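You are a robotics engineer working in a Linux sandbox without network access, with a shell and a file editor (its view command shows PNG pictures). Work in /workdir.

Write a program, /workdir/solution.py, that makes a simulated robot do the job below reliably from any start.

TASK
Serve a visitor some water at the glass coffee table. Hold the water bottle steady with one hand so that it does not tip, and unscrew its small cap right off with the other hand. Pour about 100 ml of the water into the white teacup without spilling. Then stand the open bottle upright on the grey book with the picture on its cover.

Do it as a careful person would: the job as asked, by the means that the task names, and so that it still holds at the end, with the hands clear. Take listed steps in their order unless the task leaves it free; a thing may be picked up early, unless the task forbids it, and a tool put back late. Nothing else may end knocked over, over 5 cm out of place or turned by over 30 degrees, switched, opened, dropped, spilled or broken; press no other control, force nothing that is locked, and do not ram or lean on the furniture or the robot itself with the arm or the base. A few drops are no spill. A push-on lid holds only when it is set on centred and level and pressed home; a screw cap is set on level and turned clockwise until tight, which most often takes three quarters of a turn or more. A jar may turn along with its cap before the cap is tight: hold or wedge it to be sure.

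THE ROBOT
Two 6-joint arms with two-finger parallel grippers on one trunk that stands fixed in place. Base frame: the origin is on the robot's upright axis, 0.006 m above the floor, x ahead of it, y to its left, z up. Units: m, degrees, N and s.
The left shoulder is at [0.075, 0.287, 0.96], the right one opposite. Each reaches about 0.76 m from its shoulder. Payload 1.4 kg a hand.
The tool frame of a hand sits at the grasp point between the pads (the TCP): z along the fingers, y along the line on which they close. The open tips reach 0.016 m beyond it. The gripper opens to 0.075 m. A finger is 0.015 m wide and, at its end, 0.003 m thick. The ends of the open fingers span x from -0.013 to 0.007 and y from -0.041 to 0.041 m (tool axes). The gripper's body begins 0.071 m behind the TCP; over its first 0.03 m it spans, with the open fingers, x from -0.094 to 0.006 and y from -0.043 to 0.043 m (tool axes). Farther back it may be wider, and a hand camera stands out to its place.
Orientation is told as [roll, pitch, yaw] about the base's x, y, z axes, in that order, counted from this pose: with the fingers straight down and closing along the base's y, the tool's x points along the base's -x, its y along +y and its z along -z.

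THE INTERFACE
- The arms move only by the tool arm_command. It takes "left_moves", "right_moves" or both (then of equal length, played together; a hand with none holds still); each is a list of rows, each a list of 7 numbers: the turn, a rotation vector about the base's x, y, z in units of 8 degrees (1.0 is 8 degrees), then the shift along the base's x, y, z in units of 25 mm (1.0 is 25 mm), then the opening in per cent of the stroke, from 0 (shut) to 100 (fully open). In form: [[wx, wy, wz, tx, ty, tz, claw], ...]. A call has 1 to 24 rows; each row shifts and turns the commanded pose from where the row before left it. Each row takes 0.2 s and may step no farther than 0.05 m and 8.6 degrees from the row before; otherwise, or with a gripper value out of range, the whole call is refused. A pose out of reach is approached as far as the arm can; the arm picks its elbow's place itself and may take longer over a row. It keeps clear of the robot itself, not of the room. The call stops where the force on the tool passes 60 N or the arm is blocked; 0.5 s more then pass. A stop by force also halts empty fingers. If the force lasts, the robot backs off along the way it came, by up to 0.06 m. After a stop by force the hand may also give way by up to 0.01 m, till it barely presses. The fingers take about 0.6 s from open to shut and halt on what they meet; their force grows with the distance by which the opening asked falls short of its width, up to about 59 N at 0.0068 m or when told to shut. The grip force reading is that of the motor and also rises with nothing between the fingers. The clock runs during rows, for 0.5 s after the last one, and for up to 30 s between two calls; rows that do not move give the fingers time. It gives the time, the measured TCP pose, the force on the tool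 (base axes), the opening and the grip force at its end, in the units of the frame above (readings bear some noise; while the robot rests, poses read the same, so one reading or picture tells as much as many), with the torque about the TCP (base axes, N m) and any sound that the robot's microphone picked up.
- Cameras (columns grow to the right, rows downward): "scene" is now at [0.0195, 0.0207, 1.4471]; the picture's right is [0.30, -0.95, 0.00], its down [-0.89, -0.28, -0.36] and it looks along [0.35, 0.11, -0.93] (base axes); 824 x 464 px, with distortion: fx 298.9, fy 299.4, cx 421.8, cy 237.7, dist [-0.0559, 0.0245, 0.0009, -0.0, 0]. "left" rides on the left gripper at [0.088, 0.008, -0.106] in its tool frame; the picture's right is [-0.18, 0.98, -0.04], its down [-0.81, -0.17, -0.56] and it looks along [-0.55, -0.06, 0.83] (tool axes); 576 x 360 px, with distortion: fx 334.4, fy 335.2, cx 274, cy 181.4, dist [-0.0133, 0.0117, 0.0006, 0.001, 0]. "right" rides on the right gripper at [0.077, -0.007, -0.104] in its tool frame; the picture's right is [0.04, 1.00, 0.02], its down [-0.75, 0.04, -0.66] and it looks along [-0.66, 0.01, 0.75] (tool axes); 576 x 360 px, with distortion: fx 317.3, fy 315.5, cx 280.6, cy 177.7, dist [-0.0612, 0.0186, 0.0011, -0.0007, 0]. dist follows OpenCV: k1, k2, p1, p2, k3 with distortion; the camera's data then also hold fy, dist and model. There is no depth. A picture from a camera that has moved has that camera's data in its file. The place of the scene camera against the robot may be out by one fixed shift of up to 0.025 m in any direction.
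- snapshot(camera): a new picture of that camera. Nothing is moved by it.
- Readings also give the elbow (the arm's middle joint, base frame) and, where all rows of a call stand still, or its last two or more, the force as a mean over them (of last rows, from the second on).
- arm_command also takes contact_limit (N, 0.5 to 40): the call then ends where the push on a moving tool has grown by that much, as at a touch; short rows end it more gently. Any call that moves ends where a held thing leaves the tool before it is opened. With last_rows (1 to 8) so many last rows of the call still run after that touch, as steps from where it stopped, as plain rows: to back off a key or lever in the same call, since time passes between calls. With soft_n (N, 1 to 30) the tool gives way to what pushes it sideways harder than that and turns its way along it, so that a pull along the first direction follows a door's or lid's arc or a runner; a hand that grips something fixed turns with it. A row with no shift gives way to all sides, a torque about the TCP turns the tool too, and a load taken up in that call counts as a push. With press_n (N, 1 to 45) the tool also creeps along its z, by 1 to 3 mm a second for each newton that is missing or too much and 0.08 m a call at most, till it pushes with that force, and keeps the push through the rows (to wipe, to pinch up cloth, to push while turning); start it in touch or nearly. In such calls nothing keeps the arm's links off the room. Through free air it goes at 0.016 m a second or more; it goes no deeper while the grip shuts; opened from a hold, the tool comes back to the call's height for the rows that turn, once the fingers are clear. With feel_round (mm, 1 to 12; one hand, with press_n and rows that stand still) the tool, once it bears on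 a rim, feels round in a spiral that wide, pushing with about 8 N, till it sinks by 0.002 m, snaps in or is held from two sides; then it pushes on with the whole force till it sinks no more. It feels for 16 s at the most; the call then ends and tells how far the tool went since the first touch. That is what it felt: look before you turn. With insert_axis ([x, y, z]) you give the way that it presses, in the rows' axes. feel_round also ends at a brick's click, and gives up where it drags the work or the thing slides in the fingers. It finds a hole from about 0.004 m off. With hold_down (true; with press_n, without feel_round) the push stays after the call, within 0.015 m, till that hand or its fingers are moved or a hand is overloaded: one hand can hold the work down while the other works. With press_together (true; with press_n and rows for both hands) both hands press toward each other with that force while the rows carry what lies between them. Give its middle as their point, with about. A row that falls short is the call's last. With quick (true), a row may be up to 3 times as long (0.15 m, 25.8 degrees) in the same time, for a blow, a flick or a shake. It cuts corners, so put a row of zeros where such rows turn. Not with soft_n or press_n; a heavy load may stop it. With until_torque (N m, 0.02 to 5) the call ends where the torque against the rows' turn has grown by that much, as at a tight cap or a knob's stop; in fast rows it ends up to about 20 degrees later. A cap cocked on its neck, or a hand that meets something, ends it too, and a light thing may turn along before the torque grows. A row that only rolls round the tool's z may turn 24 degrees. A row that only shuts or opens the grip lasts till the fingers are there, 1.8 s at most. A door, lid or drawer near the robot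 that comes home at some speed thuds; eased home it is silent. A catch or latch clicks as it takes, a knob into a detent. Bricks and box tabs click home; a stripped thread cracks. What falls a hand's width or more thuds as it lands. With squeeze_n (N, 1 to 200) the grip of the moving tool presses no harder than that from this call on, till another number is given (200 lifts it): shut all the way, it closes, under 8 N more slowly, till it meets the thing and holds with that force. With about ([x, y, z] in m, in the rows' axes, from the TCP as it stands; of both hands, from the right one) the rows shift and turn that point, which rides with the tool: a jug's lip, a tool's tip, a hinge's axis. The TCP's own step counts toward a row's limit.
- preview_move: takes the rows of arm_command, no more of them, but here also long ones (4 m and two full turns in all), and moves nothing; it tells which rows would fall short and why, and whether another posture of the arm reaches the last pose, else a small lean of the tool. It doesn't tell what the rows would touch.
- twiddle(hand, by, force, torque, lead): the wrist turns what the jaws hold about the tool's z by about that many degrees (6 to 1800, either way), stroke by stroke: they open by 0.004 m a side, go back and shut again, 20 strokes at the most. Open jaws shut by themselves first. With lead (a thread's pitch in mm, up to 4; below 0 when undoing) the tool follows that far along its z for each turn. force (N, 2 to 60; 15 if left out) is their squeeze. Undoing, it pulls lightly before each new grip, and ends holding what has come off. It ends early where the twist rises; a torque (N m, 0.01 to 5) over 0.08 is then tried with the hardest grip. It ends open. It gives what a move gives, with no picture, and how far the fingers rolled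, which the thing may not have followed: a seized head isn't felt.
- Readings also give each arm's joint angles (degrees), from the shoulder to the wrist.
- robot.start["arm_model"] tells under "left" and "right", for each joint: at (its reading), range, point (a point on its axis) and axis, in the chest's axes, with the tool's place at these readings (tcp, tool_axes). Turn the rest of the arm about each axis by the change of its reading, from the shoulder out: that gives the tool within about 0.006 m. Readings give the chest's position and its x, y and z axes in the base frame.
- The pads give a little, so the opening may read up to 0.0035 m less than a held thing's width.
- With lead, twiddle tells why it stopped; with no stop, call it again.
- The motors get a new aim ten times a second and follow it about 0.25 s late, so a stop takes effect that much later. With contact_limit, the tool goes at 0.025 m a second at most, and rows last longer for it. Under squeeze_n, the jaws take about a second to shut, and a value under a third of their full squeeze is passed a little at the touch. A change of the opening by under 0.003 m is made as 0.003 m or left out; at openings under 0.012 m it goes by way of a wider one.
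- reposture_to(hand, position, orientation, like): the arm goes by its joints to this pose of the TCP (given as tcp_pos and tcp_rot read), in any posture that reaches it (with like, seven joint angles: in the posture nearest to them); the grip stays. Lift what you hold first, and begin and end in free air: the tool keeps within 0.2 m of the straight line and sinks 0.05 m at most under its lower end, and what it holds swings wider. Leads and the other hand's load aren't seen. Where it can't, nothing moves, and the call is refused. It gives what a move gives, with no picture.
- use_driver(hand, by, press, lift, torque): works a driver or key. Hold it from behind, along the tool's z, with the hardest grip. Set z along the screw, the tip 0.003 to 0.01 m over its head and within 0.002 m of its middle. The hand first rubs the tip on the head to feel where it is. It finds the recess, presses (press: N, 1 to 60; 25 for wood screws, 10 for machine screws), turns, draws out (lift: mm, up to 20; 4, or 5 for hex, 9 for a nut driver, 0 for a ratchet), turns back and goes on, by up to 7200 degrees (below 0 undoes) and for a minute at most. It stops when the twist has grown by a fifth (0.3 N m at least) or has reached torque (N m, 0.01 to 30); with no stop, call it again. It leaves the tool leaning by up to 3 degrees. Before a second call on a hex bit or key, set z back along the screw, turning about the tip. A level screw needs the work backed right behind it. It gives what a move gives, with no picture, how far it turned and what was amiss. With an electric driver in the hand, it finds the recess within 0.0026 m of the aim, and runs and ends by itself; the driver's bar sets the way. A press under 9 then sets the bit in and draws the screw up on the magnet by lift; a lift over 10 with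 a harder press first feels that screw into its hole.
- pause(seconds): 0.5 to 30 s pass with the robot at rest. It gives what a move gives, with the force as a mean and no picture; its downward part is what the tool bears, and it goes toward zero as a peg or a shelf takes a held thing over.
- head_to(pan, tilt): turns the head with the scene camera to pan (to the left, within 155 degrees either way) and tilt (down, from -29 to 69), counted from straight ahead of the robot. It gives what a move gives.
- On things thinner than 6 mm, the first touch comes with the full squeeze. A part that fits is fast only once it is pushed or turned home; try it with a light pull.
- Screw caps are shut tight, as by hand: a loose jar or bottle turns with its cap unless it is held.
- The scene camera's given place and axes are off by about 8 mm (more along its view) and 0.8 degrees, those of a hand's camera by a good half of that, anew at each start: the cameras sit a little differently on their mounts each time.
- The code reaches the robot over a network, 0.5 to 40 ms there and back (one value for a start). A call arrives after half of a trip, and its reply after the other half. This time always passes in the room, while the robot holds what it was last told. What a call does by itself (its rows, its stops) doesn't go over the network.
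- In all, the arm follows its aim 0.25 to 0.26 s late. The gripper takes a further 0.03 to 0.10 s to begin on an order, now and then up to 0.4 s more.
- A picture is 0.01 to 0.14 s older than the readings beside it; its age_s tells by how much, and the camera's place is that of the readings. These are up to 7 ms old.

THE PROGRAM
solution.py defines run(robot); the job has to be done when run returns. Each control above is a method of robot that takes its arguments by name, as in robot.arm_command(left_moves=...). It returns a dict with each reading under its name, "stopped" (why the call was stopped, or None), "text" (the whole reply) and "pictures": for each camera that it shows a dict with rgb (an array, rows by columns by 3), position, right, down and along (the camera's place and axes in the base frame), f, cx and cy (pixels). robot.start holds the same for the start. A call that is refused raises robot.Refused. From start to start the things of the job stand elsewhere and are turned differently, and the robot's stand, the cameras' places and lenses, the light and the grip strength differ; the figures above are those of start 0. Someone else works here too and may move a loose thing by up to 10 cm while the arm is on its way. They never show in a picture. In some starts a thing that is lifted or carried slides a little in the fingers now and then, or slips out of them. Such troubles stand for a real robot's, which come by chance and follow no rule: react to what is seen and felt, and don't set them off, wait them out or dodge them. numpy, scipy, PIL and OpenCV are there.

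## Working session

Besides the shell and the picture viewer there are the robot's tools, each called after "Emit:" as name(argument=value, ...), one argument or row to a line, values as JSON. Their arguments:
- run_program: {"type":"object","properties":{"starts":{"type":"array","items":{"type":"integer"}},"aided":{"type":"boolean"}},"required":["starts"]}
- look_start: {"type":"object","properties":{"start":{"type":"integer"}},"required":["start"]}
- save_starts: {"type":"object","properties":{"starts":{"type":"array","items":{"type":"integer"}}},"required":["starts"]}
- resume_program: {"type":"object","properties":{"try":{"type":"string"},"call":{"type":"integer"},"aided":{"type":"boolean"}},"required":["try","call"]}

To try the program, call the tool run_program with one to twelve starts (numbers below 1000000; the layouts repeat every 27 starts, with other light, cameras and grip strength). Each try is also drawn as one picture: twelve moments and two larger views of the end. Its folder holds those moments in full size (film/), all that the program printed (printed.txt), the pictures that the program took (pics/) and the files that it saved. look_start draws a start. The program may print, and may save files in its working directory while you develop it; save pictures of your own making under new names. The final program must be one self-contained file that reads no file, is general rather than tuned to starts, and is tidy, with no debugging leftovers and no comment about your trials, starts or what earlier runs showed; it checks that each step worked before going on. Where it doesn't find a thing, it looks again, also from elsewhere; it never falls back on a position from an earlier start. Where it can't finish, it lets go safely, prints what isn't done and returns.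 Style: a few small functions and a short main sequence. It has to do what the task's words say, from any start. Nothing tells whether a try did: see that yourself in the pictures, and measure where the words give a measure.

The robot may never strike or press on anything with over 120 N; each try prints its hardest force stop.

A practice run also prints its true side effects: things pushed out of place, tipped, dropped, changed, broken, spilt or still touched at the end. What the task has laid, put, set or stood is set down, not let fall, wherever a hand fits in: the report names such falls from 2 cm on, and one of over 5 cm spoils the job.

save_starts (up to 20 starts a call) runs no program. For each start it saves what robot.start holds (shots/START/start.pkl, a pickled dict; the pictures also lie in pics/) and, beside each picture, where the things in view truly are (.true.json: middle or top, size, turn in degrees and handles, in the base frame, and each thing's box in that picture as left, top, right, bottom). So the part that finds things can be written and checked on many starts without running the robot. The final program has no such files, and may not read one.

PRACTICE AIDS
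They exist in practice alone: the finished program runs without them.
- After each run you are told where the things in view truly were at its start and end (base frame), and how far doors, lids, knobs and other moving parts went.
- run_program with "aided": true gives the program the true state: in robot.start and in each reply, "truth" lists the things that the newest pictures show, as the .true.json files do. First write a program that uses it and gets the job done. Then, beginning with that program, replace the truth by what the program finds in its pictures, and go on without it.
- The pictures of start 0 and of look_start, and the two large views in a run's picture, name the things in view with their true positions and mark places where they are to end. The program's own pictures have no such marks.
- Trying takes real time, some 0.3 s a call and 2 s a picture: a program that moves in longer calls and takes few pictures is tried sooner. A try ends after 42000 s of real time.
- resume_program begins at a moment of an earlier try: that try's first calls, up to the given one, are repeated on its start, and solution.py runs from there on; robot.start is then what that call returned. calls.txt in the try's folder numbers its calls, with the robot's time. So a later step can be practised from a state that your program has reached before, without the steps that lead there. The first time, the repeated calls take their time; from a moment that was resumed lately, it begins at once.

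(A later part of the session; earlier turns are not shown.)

```bash
cd /workdir && cat src/a_geom.py src/b_arm.py
```

```text
"""Serve water: unscrew the bottle, pour about 100 ml into the teacup and stand the bottle on the grey book.

The scene camera finds the things roughly. The arms' readings are not exact, so each grip and the pour are
steered by the hands' cameras. A step that fails is cleared away and begun again; see run() at the end.
"""
from collections import Counter
from contextlib import suppress

import cv2
import numpy as np
from scipy import ndimage, optimize
from scipy.spatial.transform import Rotation

X, Y, Z = 0, 1, 2
RANDOM = np.random.default_rng(0)

# Sizes of the things (m). The table's height is a first guess that the hand cameras correct.
TABLE_HALF, TABLE_HEIGHT = np.array([0.458, 0.261]), 0.41
BOOK_HALF, BOOKS_HEIGHT = np.array([0.133, 0.103]), 0.065
BOTTLE_HEIGHT, CAP_MIDDLE, NECK_RING, LABEL_MIDDLE, LABEL_RADIUS = 0.213, 0.2095, 0.199, 0.08, 0.0308
CUP_RADIUS, CUP_HEIGHT = 0.0415, 0.062
CUP_INSIDE = np.array([[0, 10, 20, 32, 38, 44, 50, 55, 57],  # depths below the rim, and the radii there
                       [39.5, 38.7, 37.8, 36.7, 35.5, 32, 26, 18, 0]]) / 1000

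# ---------------------------------------------------------------- poses and arm geometry
# A pose is a 4 x 4 matrix in the base frame. These functions also take whole arrays of them.

JOINT_LOW = np.array([-148, -88, 14, -88, 2, -118])
JOINT_HIGH = np.array([173, 118, 142, 88, 178, 118])
STIFFNESS = np.array([80, 80, 80, 10, 10, 10])  # N m / rad
FRICTION = np.array([0.12, 0.6, 0.35, 0.2, 0.2, 0.25])  # degrees by which the joints trail

# Balls that cover an arm: link (forearm, wrist, tool), place on that link, radius.
BALLS = np.array(
    [[0, 0, 0, 0, 0.06], [0, 0.07, 0, 0.06, 0.05], [0, 0.13, 0, 0.06, 0.04],
     [0, 0.19, 0, 0.06, 0.04], [0, 0.245, 0, 0.06, 0.045], [1, 0.07, 0, 0.06, 0.04],
     [2, -0.044, 0, -0.17, 0.04], [2, -0.044, 0, -0.125, 0.04],
     [2, 0.072, 0, -0.11, 0.03], [2, 0.04, 0, -0.095, 0.02]]
    + [[2, x, s * y, z, r] for x, y, z, r in [(-0.02, 0.025, -0.08, 0.03), (-0.07, 0.025, -0.08, 0.025),
                                              (-0.015, 0.04, -0.03, 0.018), (0, 0.038, 0.005, 0.008)]
       for s in (1, -1)])


def vec(x, y, z):
    return np.stack(np.broadcast_arrays(x, y, z), -1).astype(float)


def shift(p):
    pose = np.zeros(np.shape(p)[:-1] + (4, 4)) + np.eye(4)
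    pose[..., :3, 3] = p
    return pose


def turn(axis, degrees):
    pose = np.zeros(np.shape(degrees) + (4, 4)) + np.eye(4)
    i, j, a = (axis + 1) % 3, (axis + 2) % 3, np.radians(degrees)
    pose[..., i, i] = pose[..., j, j] = np.cos(a)
    pose[..., j, i], pose[..., i, j] = np.sin(a), -np.sin(a)
    return pose


def up(height):
    return shift(vec(0, 0, height))


def place(pose):
    return pose[..., :3, 3]


def pointing(yaw, pitch):
    """Hand with its fingers toward yaw and pitched down, jaws level and camera underneath."""
    return turn(Z, yaw) @ turn(Y, np.add(pitch, 90))


def links(side, q):
    """Forearm, wrist and tool poses at joint angles q; side is 1 for the left arm, -1 for the right."""
    q = np.moveaxis(np.asarray(q, float), -1, 0)
    forearm = (shift([0.06, 0.3 * side, 0.96]) @ turn(Z, -side * q[0]) @ shift([0.02, 0, 0])
               @ turn(Y, q[1]) @ up(0.264) @ turn(Y, q[2] - 90))
    wrist = forearm @ shift([0.245, 0, 0.06]) @ turn(Y, q[3])
    tool = (wrist @ shift([0.074, 0, 0]) @ turn(Z, side * (q[4] - 90)) @ turn(X, -side * q[5])
            @ turn(Y, 90) @ shift([0.044, 0, 0.1663]))
    return forearm, wrist, tool


def joints(side, pose):
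    """Joint angles that give a tool pose; see slack for whether the arm has them."""
    x, y, z = (pose[..., :3, k] for k in range(3))
    w = place(pose) - 0.044 * x - 0.1663 * z - [0.06, 0.3 * side, 0.96]
    swing = np.arctan2(w[..., Y], w[..., X])
    across = [v[..., Y] * np.cos(swing) - v[..., X] * np.sin(swing) for v in (x, y, z)]
    pitch = np.arctan2(z[..., X] * np.cos(swing) + z[..., Y] * np.sin(swing), -z[..., Z])
    out = np.hypot(w[..., X], w[..., Y]) - 0.02 - 0.074 * np.sin(pitch)
    high = w[..., Z] + 0.074 * np.cos(pitch)
    upper, fore = 0.264, np.hypot(0.245, 0.06)
    stretch = (out ** 2 + high ** 2 - upper ** 2 - fore ** 2) / (2 * upper * fore)
    bend = np.arccos(np.clip(stretch, -1, 1)) - np.sqrt(2 * np.maximum(stretch - 1, 0))
    shoulder = np.arctan2(out, high) - np.arctan2(fore * np.sin(bend), upper + fore * np.cos(bend))
    elbow = bend + np.arctan2(0.06, 0.245)
    return np.degrees(np.stack([-side * swing, shoulder, elbow, np.pi - pitch - shoulder - elbow,
                                np.pi / 2 + side * np.arcsin(np.clip(across[Z], -1, 1)),
                                -side * np.arctan2(across[X], across[Y])], -1))


def upper_limits(q):
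    """Highest joint angles; swung inward, the upper arm meets the shoulder plate before its joint's end."""
    return JOINT_HIGH - np.eye(6)[1] * 1.2 * (q[..., :1] - 47).clip(0)


def slack(q):
    """Degrees that are left to the nearest joint limit; below zero where the pose is out of reach."""
    low, high = q - JOINT_LOW, upper_limits(q) - q
    low[..., 2] *= abs(low[..., 2]) / 160  # the last degrees of a stretched elbow add little reach
    return np.minimum(low * [1, 1, 1, 0.7, 0.5, 1], high * [1, 2, 1, 1, 0.5, 1]).min(-1)


def balls(side, q):
    """Centres of the balls that cover the arm."""
    frames = np.stack(links(side, q), -3)[..., BALLS[:, 0].astype(int), :, :]
    return place(frames) + np.einsum("...ij,...j", frames[..., :3, :3], BALLS[:, 1:4])


def length(v):
    return np.linalg.norm(v, axis=-1)


def unit(v):
    return v / length(v)[..., None]


def between(start, end, count=40):
    """Poses along the straight way from start to end."""
    t = np.linspace(0, 1, count)[:, None]
    poses = shift(place(start) + t * (place(end) - place(start)))
    twist = Rotation.from_matrix(end[:3, :3] @ start[:3, :3].T).as_rotvec()
    poses[:, :3, :3] = Rotation.from_rotvec(t * twist).as_matrix() @ start[:3, :3]
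    return poses


def steps(poses):
    """Turns (rotation vectors in degrees) and shifts from each pose to the next."""
    turns = poses[1:, :3, :3] @ poses[:-1, :3, :3].swapaxes(1, 2)
    return Rotation.from_matrix(turns).as_rotvec(degrees=True), np.diff(place(poses), axis=0)


# ---------------------------------------------------------------- moving an arm

class Trouble(Exception):
    """A step did not work."""


class Arm:
    def __init__(self, robot, name, side):
        self.robot, self.name, self.side = robot, name, side
        self.reply, self.other = robot.start, None
        self.goal = self.pose  # where the hand is meant to be
        self.aim = self.pose  # what the motors were last told
        self.claw = 100
        self.offset = vec(0.01, 0.011 * side, 0)  # from where this arm finds a thing to where the other one does
        self.load = 0  # newtons that the hand bears
        self.drag = self.trim = 0  # degrees by which the joints are led: for their friction, and for what else is left
        self.eye = find_eye_error(robot.snapshot(camera=name)["pictures"][name], self.pose)

    def reading(self, key):
        return self.reply[f"{self.name}_{key}"]

    @property
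    def pose(self):
        pose = shift(self.reading("tcp_pos"))
        pose[:3, :3] = Rotation.from_euler("xyz", self.reading("tcp_rot"), degrees=True).as_matrix() * [-1, 1, -1]
        return pose

    def levers(self, q):
        """Change of the hand's pose for each radian of each joint."""
        poses = links(self.side, q + 0.01 * np.eye(7, 6))[2]
        return (poses[:6] - poses[6]) / np.radians(0.01)

    def send(self, aims, **options):
        """Give the motors these aims, one after the other."""
        poses = [self.aim]
        for aim, turned, shifted in zip(aims, *steps(np.array([self.aim, *aims]))):
            poses += list(between(poses[-1], aim, int(max(length(turned) / 8.4, length(shifted) / 0.048)) + 2)[1:])
        for first in range(0, len(poses) - 1, 24):
            turns, shifts = steps(np.array(poses[first:first + 25]))
            moves = {self.name + "_moves": np.c_[turns / 8, shifts / 0.025, [self.claw] * len(turns)].tolist()}
            if not options and "fall short" in self.robot.preview_move(**moves)["text"]:
                self.goal = self.pose
                raise Trouble(f"the {self.name} arm would not get there")
            self.reply = self.other.reply = self.robot.arm_command(**moves, **options)
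            self.aim = poses[first + len(turns)]
            if self.reply["stopped"] or "out of reach" in self.reply["text"]:
                for arm in [self, self.other] if self.reply["stopped"] else [self]:
                    arm.goal = arm.aim = arm.pose
                raise Trouble(f"the {self.name} arm was stopped: {self.reply['stopped'] or 'out of reach'}")

    def aim_for(self, q, step):
        """What the motors have to be told for the joints to make this step and come to rest at q."""
        self.drag = (self.drag + 4 * step).clip(-FRICTION, FRICTION)
        sag = np.degrees(self.levers(q)[:, Z, 3] * self.load / STIFFNESS)
        q = q + sag + self.drag + self.trim
        return links(self.side, q.clip(JOINT_LOW + 0.3, upper_limits(q) - 0.3))[2]

    def follow(self, poses, speed=0.1, weight=0):
        """Go along closely spaced poses, easing in and out, and take up a weight on the way."""
        q = joints(self.side, poses)
        if slack(q).min() < min(0, slack(q[0])) - 2.5:
            raise Trouble(f"the {self.name} arm cannot reach that far")
        turns, shifts = steps(poses)
        gone = np.r_[0, np.cumsum(np.maximum(length(shifts), length(turns) * 0.005) + 1e-9)]
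        row = np.arange(np.ceil(gone[-1] / (0.2 * speed)) + 2) + 1
        marks = np.r_[0, np.cumsum(np.minimum(np.minimum(row, row[::-1]), 3))]
        q = np.stack([np.interp(marks / marks[-1] * gone[-1], gone, angle) for angle in q.T], -1)
        self.goal, aims = poses[-1], []
        for angles, step in zip(q[1:], np.diff(q, axis=0)):
            self.trim = self.trim * np.exp(-length(step) / 60)
            self.load += weight / len(row)
            aims.append(self.aim_for(angles, step))
        self.send(aims)

    def line(self, pose, speed=0.08, weight=0):
        self.follow(between(self.goal, pose), speed, weight)

    def raised(self, pose):
        """The pose, or one a little higher where the arm does not reach so low."""
        poses = up(np.linspace(0, 0.025, 11)) @ pose
        return poses[np.argmax(slack(joints(self.side, poses)) > 1)]

    def settle(self):
        """Take out what friction and sag have left between the hand and its goal."""
        q, weights = joints(self.side, self.goal), [0.1, 0.1, 0.1, 1]
        levers = (self.levers(q) * weights).reshape(6, -1)
        for gain in (0.8, 0.6, 0.5):
            miss = ((self.goal - self.pose) * weights).ravel()
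            if length(miss) < 0.0028:
                break
            error = np.linalg.solve(levers @ levers.T + 0.06 ** 2 * np.eye(6), np.degrees(levers @ miss))
            self.trim = self.trim + gain * error
            self.trim /= max(1, abs(self.trim).max() / 2.5)
            self.send([self.aim_for(q, gain * error)])

    def lower(self, depth):
        """Go down until what the hand carries stands on something, and leave its weight there."""
        drops, lags = np.arange(0, depth, 0.004), []
        q = joints(self.side, up(-drops) @ self.goal)
        for drop, angles, step in zip(drops[1:], q[1:], np.diff(q, axis=0)):
            self.goal = links(self.side, angles)[2]
            self.send([self.aim_for(angles, step)] * 2)
            lags.append(self.pose[Z, 3] + drop)
            if lags[-1] - min(lags[-5:]) > 0.007 and len(lags) > 3:
                self.goal, self.load, self.drag, self.trim = self.pose, 0, 0, 0
                return self.send(between(self.aim, self.aim_for(joints(self.side, self.goal), 0 * step), 5)[1:])
        raise Trouble("there is nothing under the hand")

    def fingers(self, claw, squeeze=25):
        """Open or shut the fingers; gives the gap at which they end."""
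        self.claw = claw
        with suppress(Trouble):  # a light touch may end the call; the gap tells whether the fingers hold
            self.send([self.aim] * 4, squeeze_n=squeeze)
        return self.reading("finger_gap")

    def look(self):
        picture = self.robot.snapshot(camera=self.name)["pictures"][self.name]
        if self.reading("finger_gap") > 0.0745:
            self.eye = max(self.eye, find_eye_error(picture, self.pose), key=lambda found: found[1])
        return View(picture, shift(self.pose[:3, :3] @ self.eye[0]), [place(self.pose @ shift(part)) for part in HAND])
```

```bash
cd /workdir && cat src/d_plan.py; cat dev/aid.py dev/sub.py
```

```text
# ---------------------------------------------------------------- choosing poses and ways
# The bottle's frame lies in the middle of its foot, with x the way that the holding hand points.

GRIP = up(0.073) @ pointing(0, 22)
BESIDE = shift([-0.052, 0, 0.096]) @ pointing(0, 28)
FACING = shift([-0.085, 0, 0.125]) @ pointing(0, 40)
HOVER = shift([-0.085, 0, 0.255]) @ pointing(0, 50)
BOTTLE_BALLS = np.array([[0, 0, z, r] for z, r in [(0.025, 0.036), (0.075, 0.034), (0.125, 0.034), (0.2, 0.018)]])
PINCH = up(0.009) @ pointing(0, 75)  # the hand on the cap, from the cap's middle
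STROKE = np.linspace(-50, 50, 21)  # degrees that the hand turns the cap at one go
FIRST_TILT, DRY_TILT, LAST_TILT = 36, 58, 97  # degrees: as the bottle comes to the cup, before it can run, and at most
ALL_ROUND, SHARED = (-180, 180), [(0.2, 0.65), (-0.35, 0.35)]  # yaws; x and y where both arms may reach
PARK = np.array([-80, 5, 100, 10, 90, 0])  # joint angles that keep an arm out of the way
CAMERA = np.array([0.081, 0, -0.104])  # about where a hand has its camera


def standing(x, y, z, yaw):
    return shift(vec(x, y, z)) @ turn(Z, yaw)


def above_cap(pinch):
    """Hand that has the cap in view on its way to this pinch."""
    return up(0.045) @ pinch @ shift([0.015, 0, -0.015])


def pouring(cup, heading, spin, tilt):
    """Bottle tilted with its lip over the cup, as low as its foot and the rim allow."""
    t = np.radians(tilt)
    height = BOTTLE_HEIGHT * np.cos(t) + 0.021 * np.sin(t) + np.interp(tilt, [FIRST_TILT, 55, 68], [0.085, 0.032, 0.02])
    return (shift(cup) @ turn(Z, heading) @ shift(vec(-0.01, 0, np.maximum(height, CUP_HEIGHT + 0.026)))
            @ turn(Y, tilt) @ shift([-0.011, 0, -BOTTLE_HEIGHT]) @ turn(Z, spin))


def viewing(target, heading, elevation, distance, roll):
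    """Hand whose camera has the target in view, just beyond the fingertips."""
    return (shift(target) @ turn(Z, heading) @ turn(Y, elevation) @ shift(vec(-distance, 0, 0)) @ turn(X, roll)
            @ pointing(0, 28) @ shift(-CAMERA))


def best(score, *ranges, effort=5):
    """Search the ranges for the values with the highest score; gives those values and their score."""
    low, high = np.array(ranges, float).T
    tries = RANDOM.uniform(low, high, (120, effort * len(ranges), len(ranges)))
    for keep, spread in [(80, 0.1), (60, 0.07), (40, 0.05), (30, 0.03), (20, 0.02), (10, 0.01), (5, 0.005), (1, 0)]:
        scores = score(*np.vstack(tries).T[..., None]).reshape(len(tries), -1)
        top = tries[np.arange(len(tries)), scores.argmax(1)][np.argsort(-scores.max(1))[:keep], None]
        nearby = top + RANDOM.normal(0, spread, (keep, 3 * effort + 3, len(ranges))) * (high - low)
        tries = np.hstack([top, nearby]).clip(low, high)
    return top[0, 0], scores.max()


def worst(*margins):
    """Joint score of margins that count as ample at 1 and as none at 0; the smallest weighs most."""
    margins = np.array(np.broadcast_arrays(*margins))
    return margins.min(0).clip(max=1) + 0.1 * (margins.clip(max=2).mean(0) - 1)


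def from_arm(points, arm, poses):
    """Distance from points to an arm at these poses."""
    centres = balls(arm.side, joints(arm.side, poses))
    return (length(points[..., None, :] - centres[..., None, :, :]) - BALLS[:, 4]).min(-1)


class Layout:
    """Where the things stand, and which poses and ways of the arms that leaves free."""

    def __init__(self):
        self.table = self.book = None  # poses of the middles of their tops
        self.bottle = self.cup = self.cap = None  # middles of their feet
        self.holder, self.hold = None, GRIP  # the arm that has the bottle, and its hand's pose in the bottle's frame

    @property
    def level(self):
        """Height of the table's top."""
        return TABLE_HEIGHT if self.table is None else self.table[Z, 3]

    def held(self, hand):
        """Pose of the held bottle for a pose of the hand."""
        return hand @ np.linalg.inv(self.hold)

    def room(self, points, bottle=False):
        """Distance from points to the robot's trunk or the nearest thing on the table."""
        blocks = [(shift([0.045, 0, 0.85]), (0.11, 0.41, 0.03), 0), (up(0.5), (0, 0, 1), 0.09)]
        if self.book is not None:
            blocks += [(self.book @ up(-0.1), (*BOOK_HALF + 0.01, 0.1), 0),
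                       (self.book @ up(-0.122), (*BOOK_HALF + 0.04, 0.1), 0.015)]
        blocks += [(shift(foot), (0, 0, height), radius) for foot, height, radius
                   in [(self.cup, CUP_HEIGHT, 0.065), (self.cap, 0.013, 0.02)] if foot is not None]
        if bottle and self.bottle is not None:
            frame = self.held(self.holder.goal) if self.holder else shift(self.bottle)
            blocks.append((frame @ up(BOTTLE_HEIGHT / 2), (0, 0, BOTTLE_HEIGHT / 2), 0.03))
        nearest = np.inf
        for pose, half, radius in blocks:
            out = abs((points - place(pose)) @ pose[:3, :3]) - half
            aside, above = length(out[..., :2].clip(0)) - radius, out[..., Z]
            nearest = np.minimum(nearest, np.hypot(aside.clip(0), above.clip(0)) + np.maximum(aside, above).clip(max=0))
        return nearest

    def free_spot(self, spots, radius):
        """Margin of a place on the table for a thing of that radius."""
        inside = (TABLE_HALF - abs((spots - place(self.table)) @ self.table[:3, :2])).min(-1)
        return ((np.minimum(inside - 0.02, self.room(spots)) - radius) / 0.04).min(-1)

    def margins(self, arm, q, other=None, bottle=False):
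        """Margin of each posture against joint limits, things, the table and the other arm at the poses given."""
        centres, radii = balls(arm.side, q), BALLS[:, 4]
        gaps = np.minimum(self.room(centres, bottle), centres[..., Z] - self.level + 0.02)
        if other is not None:
            gaps = np.minimum(gaps, from_arm(centres, arm.other, other) + np.where(radii < 0.02, 0.055, -0.018))
        return np.minimum((slack(q) - 3) / 10, (gaps - radii).min(-1) / 0.04)

    def ease(self, arm, poses, other=None, bottle=False):
        return self.margins(arm, joints(arm.side, poses), other, bottle).min(-1)

    def access(self, arm, frame):
        """Margin for taking the bottle from a place, or standing it there."""
        hold = self.hold if arm is self.holder else GRIP
        return self.ease(arm, frame @ np.array([HOVER, FACING, BESIDE, hold, up(0.04) @ hold]))

    def plan_grip(self, arm):
        """Yaw at which to take the bottle where it stands."""
        return best(lambda yaw: worst(self.access(arm, standing(*self.bottle[:2], self.level, yaw))), ALL_ROUND)

    def plan_handover(self, arm):
        """Place (x, y) on the table and this arm's and the other's yaw for holding the bottle there."""
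        def score(x, y, mine, theirs):
            z = self.level
            return worst(self.free_spot(vec(x, y, z), 0.035), self.access(arm, standing(x, y, z, mine)),
                         self.access(arm.other, shift(arm.offset * [1, 1, 0]) @ standing(x, y, z, theirs)))
        return best(score, *SHARED, ALL_ROUND, ALL_ROUND)

    def plan_rest(self, arm):
        """Place (x, y) and yaw for standing the carried bottle on the table, as near as may be."""
        def score(x, y, yaw):
            frame = standing(x, y, self.level, yaw)
            way = length(place(frame @ self.hold - arm.goal)[:, 0, :2])
            return np.minimum(worst(self.free_spot(place(frame), 0.035), self.access(arm, frame)), 0.5) - way
        return best(score, (0.1, 0.75), (-0.7, 0.7), ALL_ROUND)

    def plan_uncapping(self, holder, mover=None, yaws=ALL_ROUND):
        """Place (x, y) and yaw for the mover, if any, the holder's yaw, and the other hand's in mid stroke."""
        def score(x, y, drop, yaw, twist):
            frame = standing(x, y, self.level, yaw)
            pinches = shift(holder.offset) @ standing(x, y, self.level + CAP_MIDDLE, twist + STROKE[::10]) @ PINCH
            poses = np.hstack([pinches, up(0.025) @ pinches, above_cap(pinches[:, -1:])])
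            margins = [self.access(holder, frame), self.ease(holder.other, poses, frame @ GRIP)]
            if mover:
                margins += [self.free_spot(place(frame), 0.035), self.access(mover, frame @ turn(Z, drop - yaw))]
            return worst(*margins)
        return best(score, *(SHARED if mover else zip(self.bottle[:2], self.bottle[:2])), ALL_ROUND, yaws, ALL_ROUND)

    def plan_carrying(self, arm, spot):
        """The hand's pitch, and its yaws at the start and the end, for carrying the bottle to the spot by its cap."""
        def score(pitch, yaw, last_yaw):
            feet = standing(*np.array([self.bottle, spot]).T, np.hstack([yaw, last_yaw]))
            ends = feet @ up(CAP_MIDDLE) @ pointing(0, pitch)
            return worst(self.ease(arm, np.hstack([above_cap(ends), up(0.04) @ ends, up(-0.02) @ ends])),
                         pitch[:, 0] / 55, 2 - abs(yaw - last_yaw)[:, 0] / 90)
        return best(score, (35, 80), ALL_ROUND, ALL_ROUND)

    def plan_cap_rest(self, arm, other):
        """Place (x, y), yaw and lean for laying the cap down, well away from the other hand at its pose."""
        def score(x, y, yaw, lean):
            spot = vec(x, y, self.level)
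            poses = standing(x, y, self.level + np.array([0.045, 0.12]), yaw) @ turn(Y, lean) @ PINCH
            lowest = joints(arm.side, up(-0.055) @ poses[:, 0])
            return worst(self.free_spot(spot, 0.03), length(spot - place(other))[:, 0] / 0.17, 1.6 + lean[:, 0] / 20,
                         self.ease(arm, poses, other, bool(self.holder)), slack(lowest) / 9,
                         (self.room(balls(arm.side, lowest)) - BALLS[:, 4]).min(-1) / 0.03)
        return best(score, (0.1, 0.7), (-0.7, 0.7), ALL_ROUND, (-15, 0))

    def watching(self, *view):
        """Hand that has both the cup and the bottle's neck above it in view."""
        return viewing(self.cup + [0, 0, CUP_HEIGHT + 0.05], *view)

    def view_margins(self, arm, frames, view):
        """Margins of the other hand's view of the cup while this arm has the bottle at these poses."""
        eye, hands = self.watching(*view), frames @ self.hold
        sight = self.cup + (place(eye @ shift(CAMERA)) - self.cup) * np.array([[0.35], [0.5], [0.7]])
        bottle = place(frames[:, :, None] @ shift(BOTTLE_BALLS[:, :3]))
        return (self.ease(arm.other, eye, hands), from_arm(sight[:, None], arm, hands[:, 1:]).min((1, 2)) / 0.04,
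                (from_arm(bottle, arm.other, eye) - BOTTLE_BALLS[:, 3]).min((1, 2)) / 0.06,
                (0.6 - view[2][:, 0]) / 0.25, 1.2 - abs(view[3][:, 0]) / 220)

    def plan_pour(self, arm):
        """Heading and spin of the bottle for pouring, then the other hand's view of the cup."""
        def score(heading, spin, *view):
            frames = pouring(self.cup, heading, spin, np.array([FIRST_TILT, 55, 80, LAST_TILT]))
            body = place(frames[:, :, None] @ shift(BOTTLE_BALLS[:2, :3]))
            return worst(self.ease(arm, frames @ self.hold), *self.view_margins(arm, frames, view),
                         (self.room(body) - BOTTLE_BALLS[:2, 3]).min((1, 2)) / 0.025, 1.4 - abs(spin[:, 0]) / 70,
                         (view[1][:, 0] - 25) / 25, 1.7 - abs(np.cos(np.radians(view[0] - heading))[:, 0] + 0.15) * 1.2)
        return best(score, ALL_ROUND, (-60, 60), ALL_ROUND, (32, 58), (0.26, 0.53), (-120, 120))

    def plan_side_view(self, arm, heading, spin, first):
        """A second view of the cup, well apart from the first."""
        def score(*view):
            ways = [(turn(Z, angles[0]) @ turn(Y, angles[1]))[..., :3, X] for angles in (first, view)]
            frames = pouring(self.cup, heading, spin, np.array([[DRY_TILT] * 2]))
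            return worst(*self.view_margins(arm, frames, view), length(ways[0] - ways[1])[:, 0] / 0.6 - 0.3,
                         2 - length((self.watching(*view) - self.watching(*first))[:, 0, :3, :3]).sum(-1) / 4)
        return best(score, ALL_ROUND, (30, 68), (0.26, 0.53), ALL_ROUND)

    def plan_view(self, arm, target):
        """Heading, elevation, distance and roll for a look at the target from above."""
        def score(*view):
            eye = viewing(target, *view)
            return worst(self.ease(arm, eye, arm.other.goal, True), view[1][:, 0] / 55, (0.8 - view[2][:, 0]) / 0.3,
                         (eye[:, 0, Z, 3] - TABLE_HEIGHT - BOTTLE_HEIGHT) / 0.06)
        return best(score, ALL_ROUND, (35, 90), (0.42, 0.62), ALL_ROUND)

    def plan_book(self, arm):
        """Place (along and across the book, from its middle) and yaw for standing the bottle on it."""
        def score(along, across, yaw):
            frame = shift(place(self.book @ shift(vec(along, across, 0)))) @ turn(Z, yaw)
            bare = Layout()
            bare.table, bare.cup, bare.holder, bare.hold = self.book, self.cup, self.holder, self.hold
            return worst(bare.access(arm, frame), 1.1 - np.hypot(along / 0.13, across / 0.085)[:, 0])
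        return best(score, (-0.07, 0.07), (-0.045, 0.045), ALL_ROUND)

    def plan_way(self, arm, end):
        """Poses on a clear way from the arm's goal to the pose end."""
        ends = joints(arm.side, np.array([arm.goal, end]))

        def way(bulge, count):
            t = np.linspace(0, 1, count)[:, None]
            return ends[0] + t * (ends[1] - ends[0]) + np.sin(np.pi * t) * bulge

        def margins(q):
            found = self.margins(arm, q, arm.other.goal, arm is not self.holder)
            if arm is self.holder:
                frames = self.held(links(arm.side, q)[2])
                gaps = self.room(place(frames[..., None, :, :] @ shift(BOTTLE_BALLS[:, :3]))) - BOTTLE_BALLS[:, 3]
                tilts = np.degrees(np.arccos(frames[..., Z, Z].clip(-1, 1)))
                found = np.min([found, gaps.min(-1) / 0.03, (frames[..., Z, 3] - self.level) / 0.03,
                                (max(tilts[..., [0, -1]].max(), 12) + 8 - tilts) / 6], 0)
            return found

        def score(*bulge):
            bulge = np.stack(bulge, -1)
            return -((1.25 - margins(way(bulge, 16))).clip(0) ** 2).sum(-1) - (length(bulge[:, 0]) / 100) ** 2

        direct = margins(way(0, 60))
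        q = way(0 if direct.min() > 1.1 else best(score, *[(-45, 45)] * 6, effort=1)[0], 60)
        if margins(q).min() < min(*direct[[0, -1]] - 0.15, 0):
            raise Trouble(f"the {arm.name} arm has no clear way")
        return links(arm.side, q)[2]


import pickle as _pk, sys as _sys, time as _time
np.set_printoptions(precision=4, suppress=True, linewidth=200)
_LOG = []; _NOTES = open("notes.txt", "w")
def note(*a):
    print(len(_LOG), *[round(float(x), 4) if isinstance(x, (float, np.floating)) else np.round(x, 4) if isinstance(x, (list, tuple)) else x for x in a], file=_NOTES, flush=True)
_run = run
class _Proxy:
    def __init__(s, r): s._r = r; s.start = r.start; s.Refused = r.Refused
    def __getattr__(s, n):
        def call(**kw):
            f = _sys._getframe(1); st = []; me = f.f_locals.get("self"); loc = {}
            while f and f.f_code.co_name != "run":
                st.append(f.f_code.co_name)
                loc.update({k: np.array(v) for k, v in f.f_locals.items() if k in ("tilt", "heading", "spin", "foot", "cap")})
                job = f.f_locals.get("self"); f = f.f_back
            r = getattr(s._r, n)(**kw)
            e = dict(call=n, stack=st, loc=loc, reply={k: v for k, v in r.items() if k != "pictures"}, kw={k: v for k, v in kw.items()}, cpu=_time.process_time())
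            if isinstance(me, Arm): e.update(arm=me.name, goal=me.goal, aim=me.aim, pose=me.pose, eye=getattr(me, "eye", None), other=me.other and me.other.pose, load=me.load)
            if isinstance(job, Layout): e.update(world={k: None if getattr(job, k, None) is None else np.array(getattr(job, k)) for k in ("table", "book", "bottle", "cup", "scene_error")})
            _LOG.append(e)
            if r.get("stopped") or any(w in r.get("text", "") for w in ("leant", "sound", "out of reach", "short")):
                note("!!", r.get("stopped"), [l for l in r["text"].split("\n") if not l.startswith(("left_", "right_", "chest", "head", "clock")) and "allow a turn" not in l].__repr__())
            return r
        return call
def run(robot):
    try: _run(_Proxy(robot))
    finally: _pk.dump(_LOG, open("log.pkl", "wb"))
def sub(f,*pairs):
    f='/workdir/src/'+{'a':'a_geom','b':'b_arm','c':'c_see','d':'d_plan','e':'e_job'}[f]+'.py'
    s=open(f).read()
    for a,b in zip(pairs[::2],pairs[1::2]):
        if isinstance(a,tuple):
            i=s.index(a[0]); j=s.index(a[1],i+1) if a[1] else len(s); s=s[:i]+b+s[j:]
        else:
            assert a in s,(f,a); s=s.replace(a,b)
    open(f,'w').write(s)
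```

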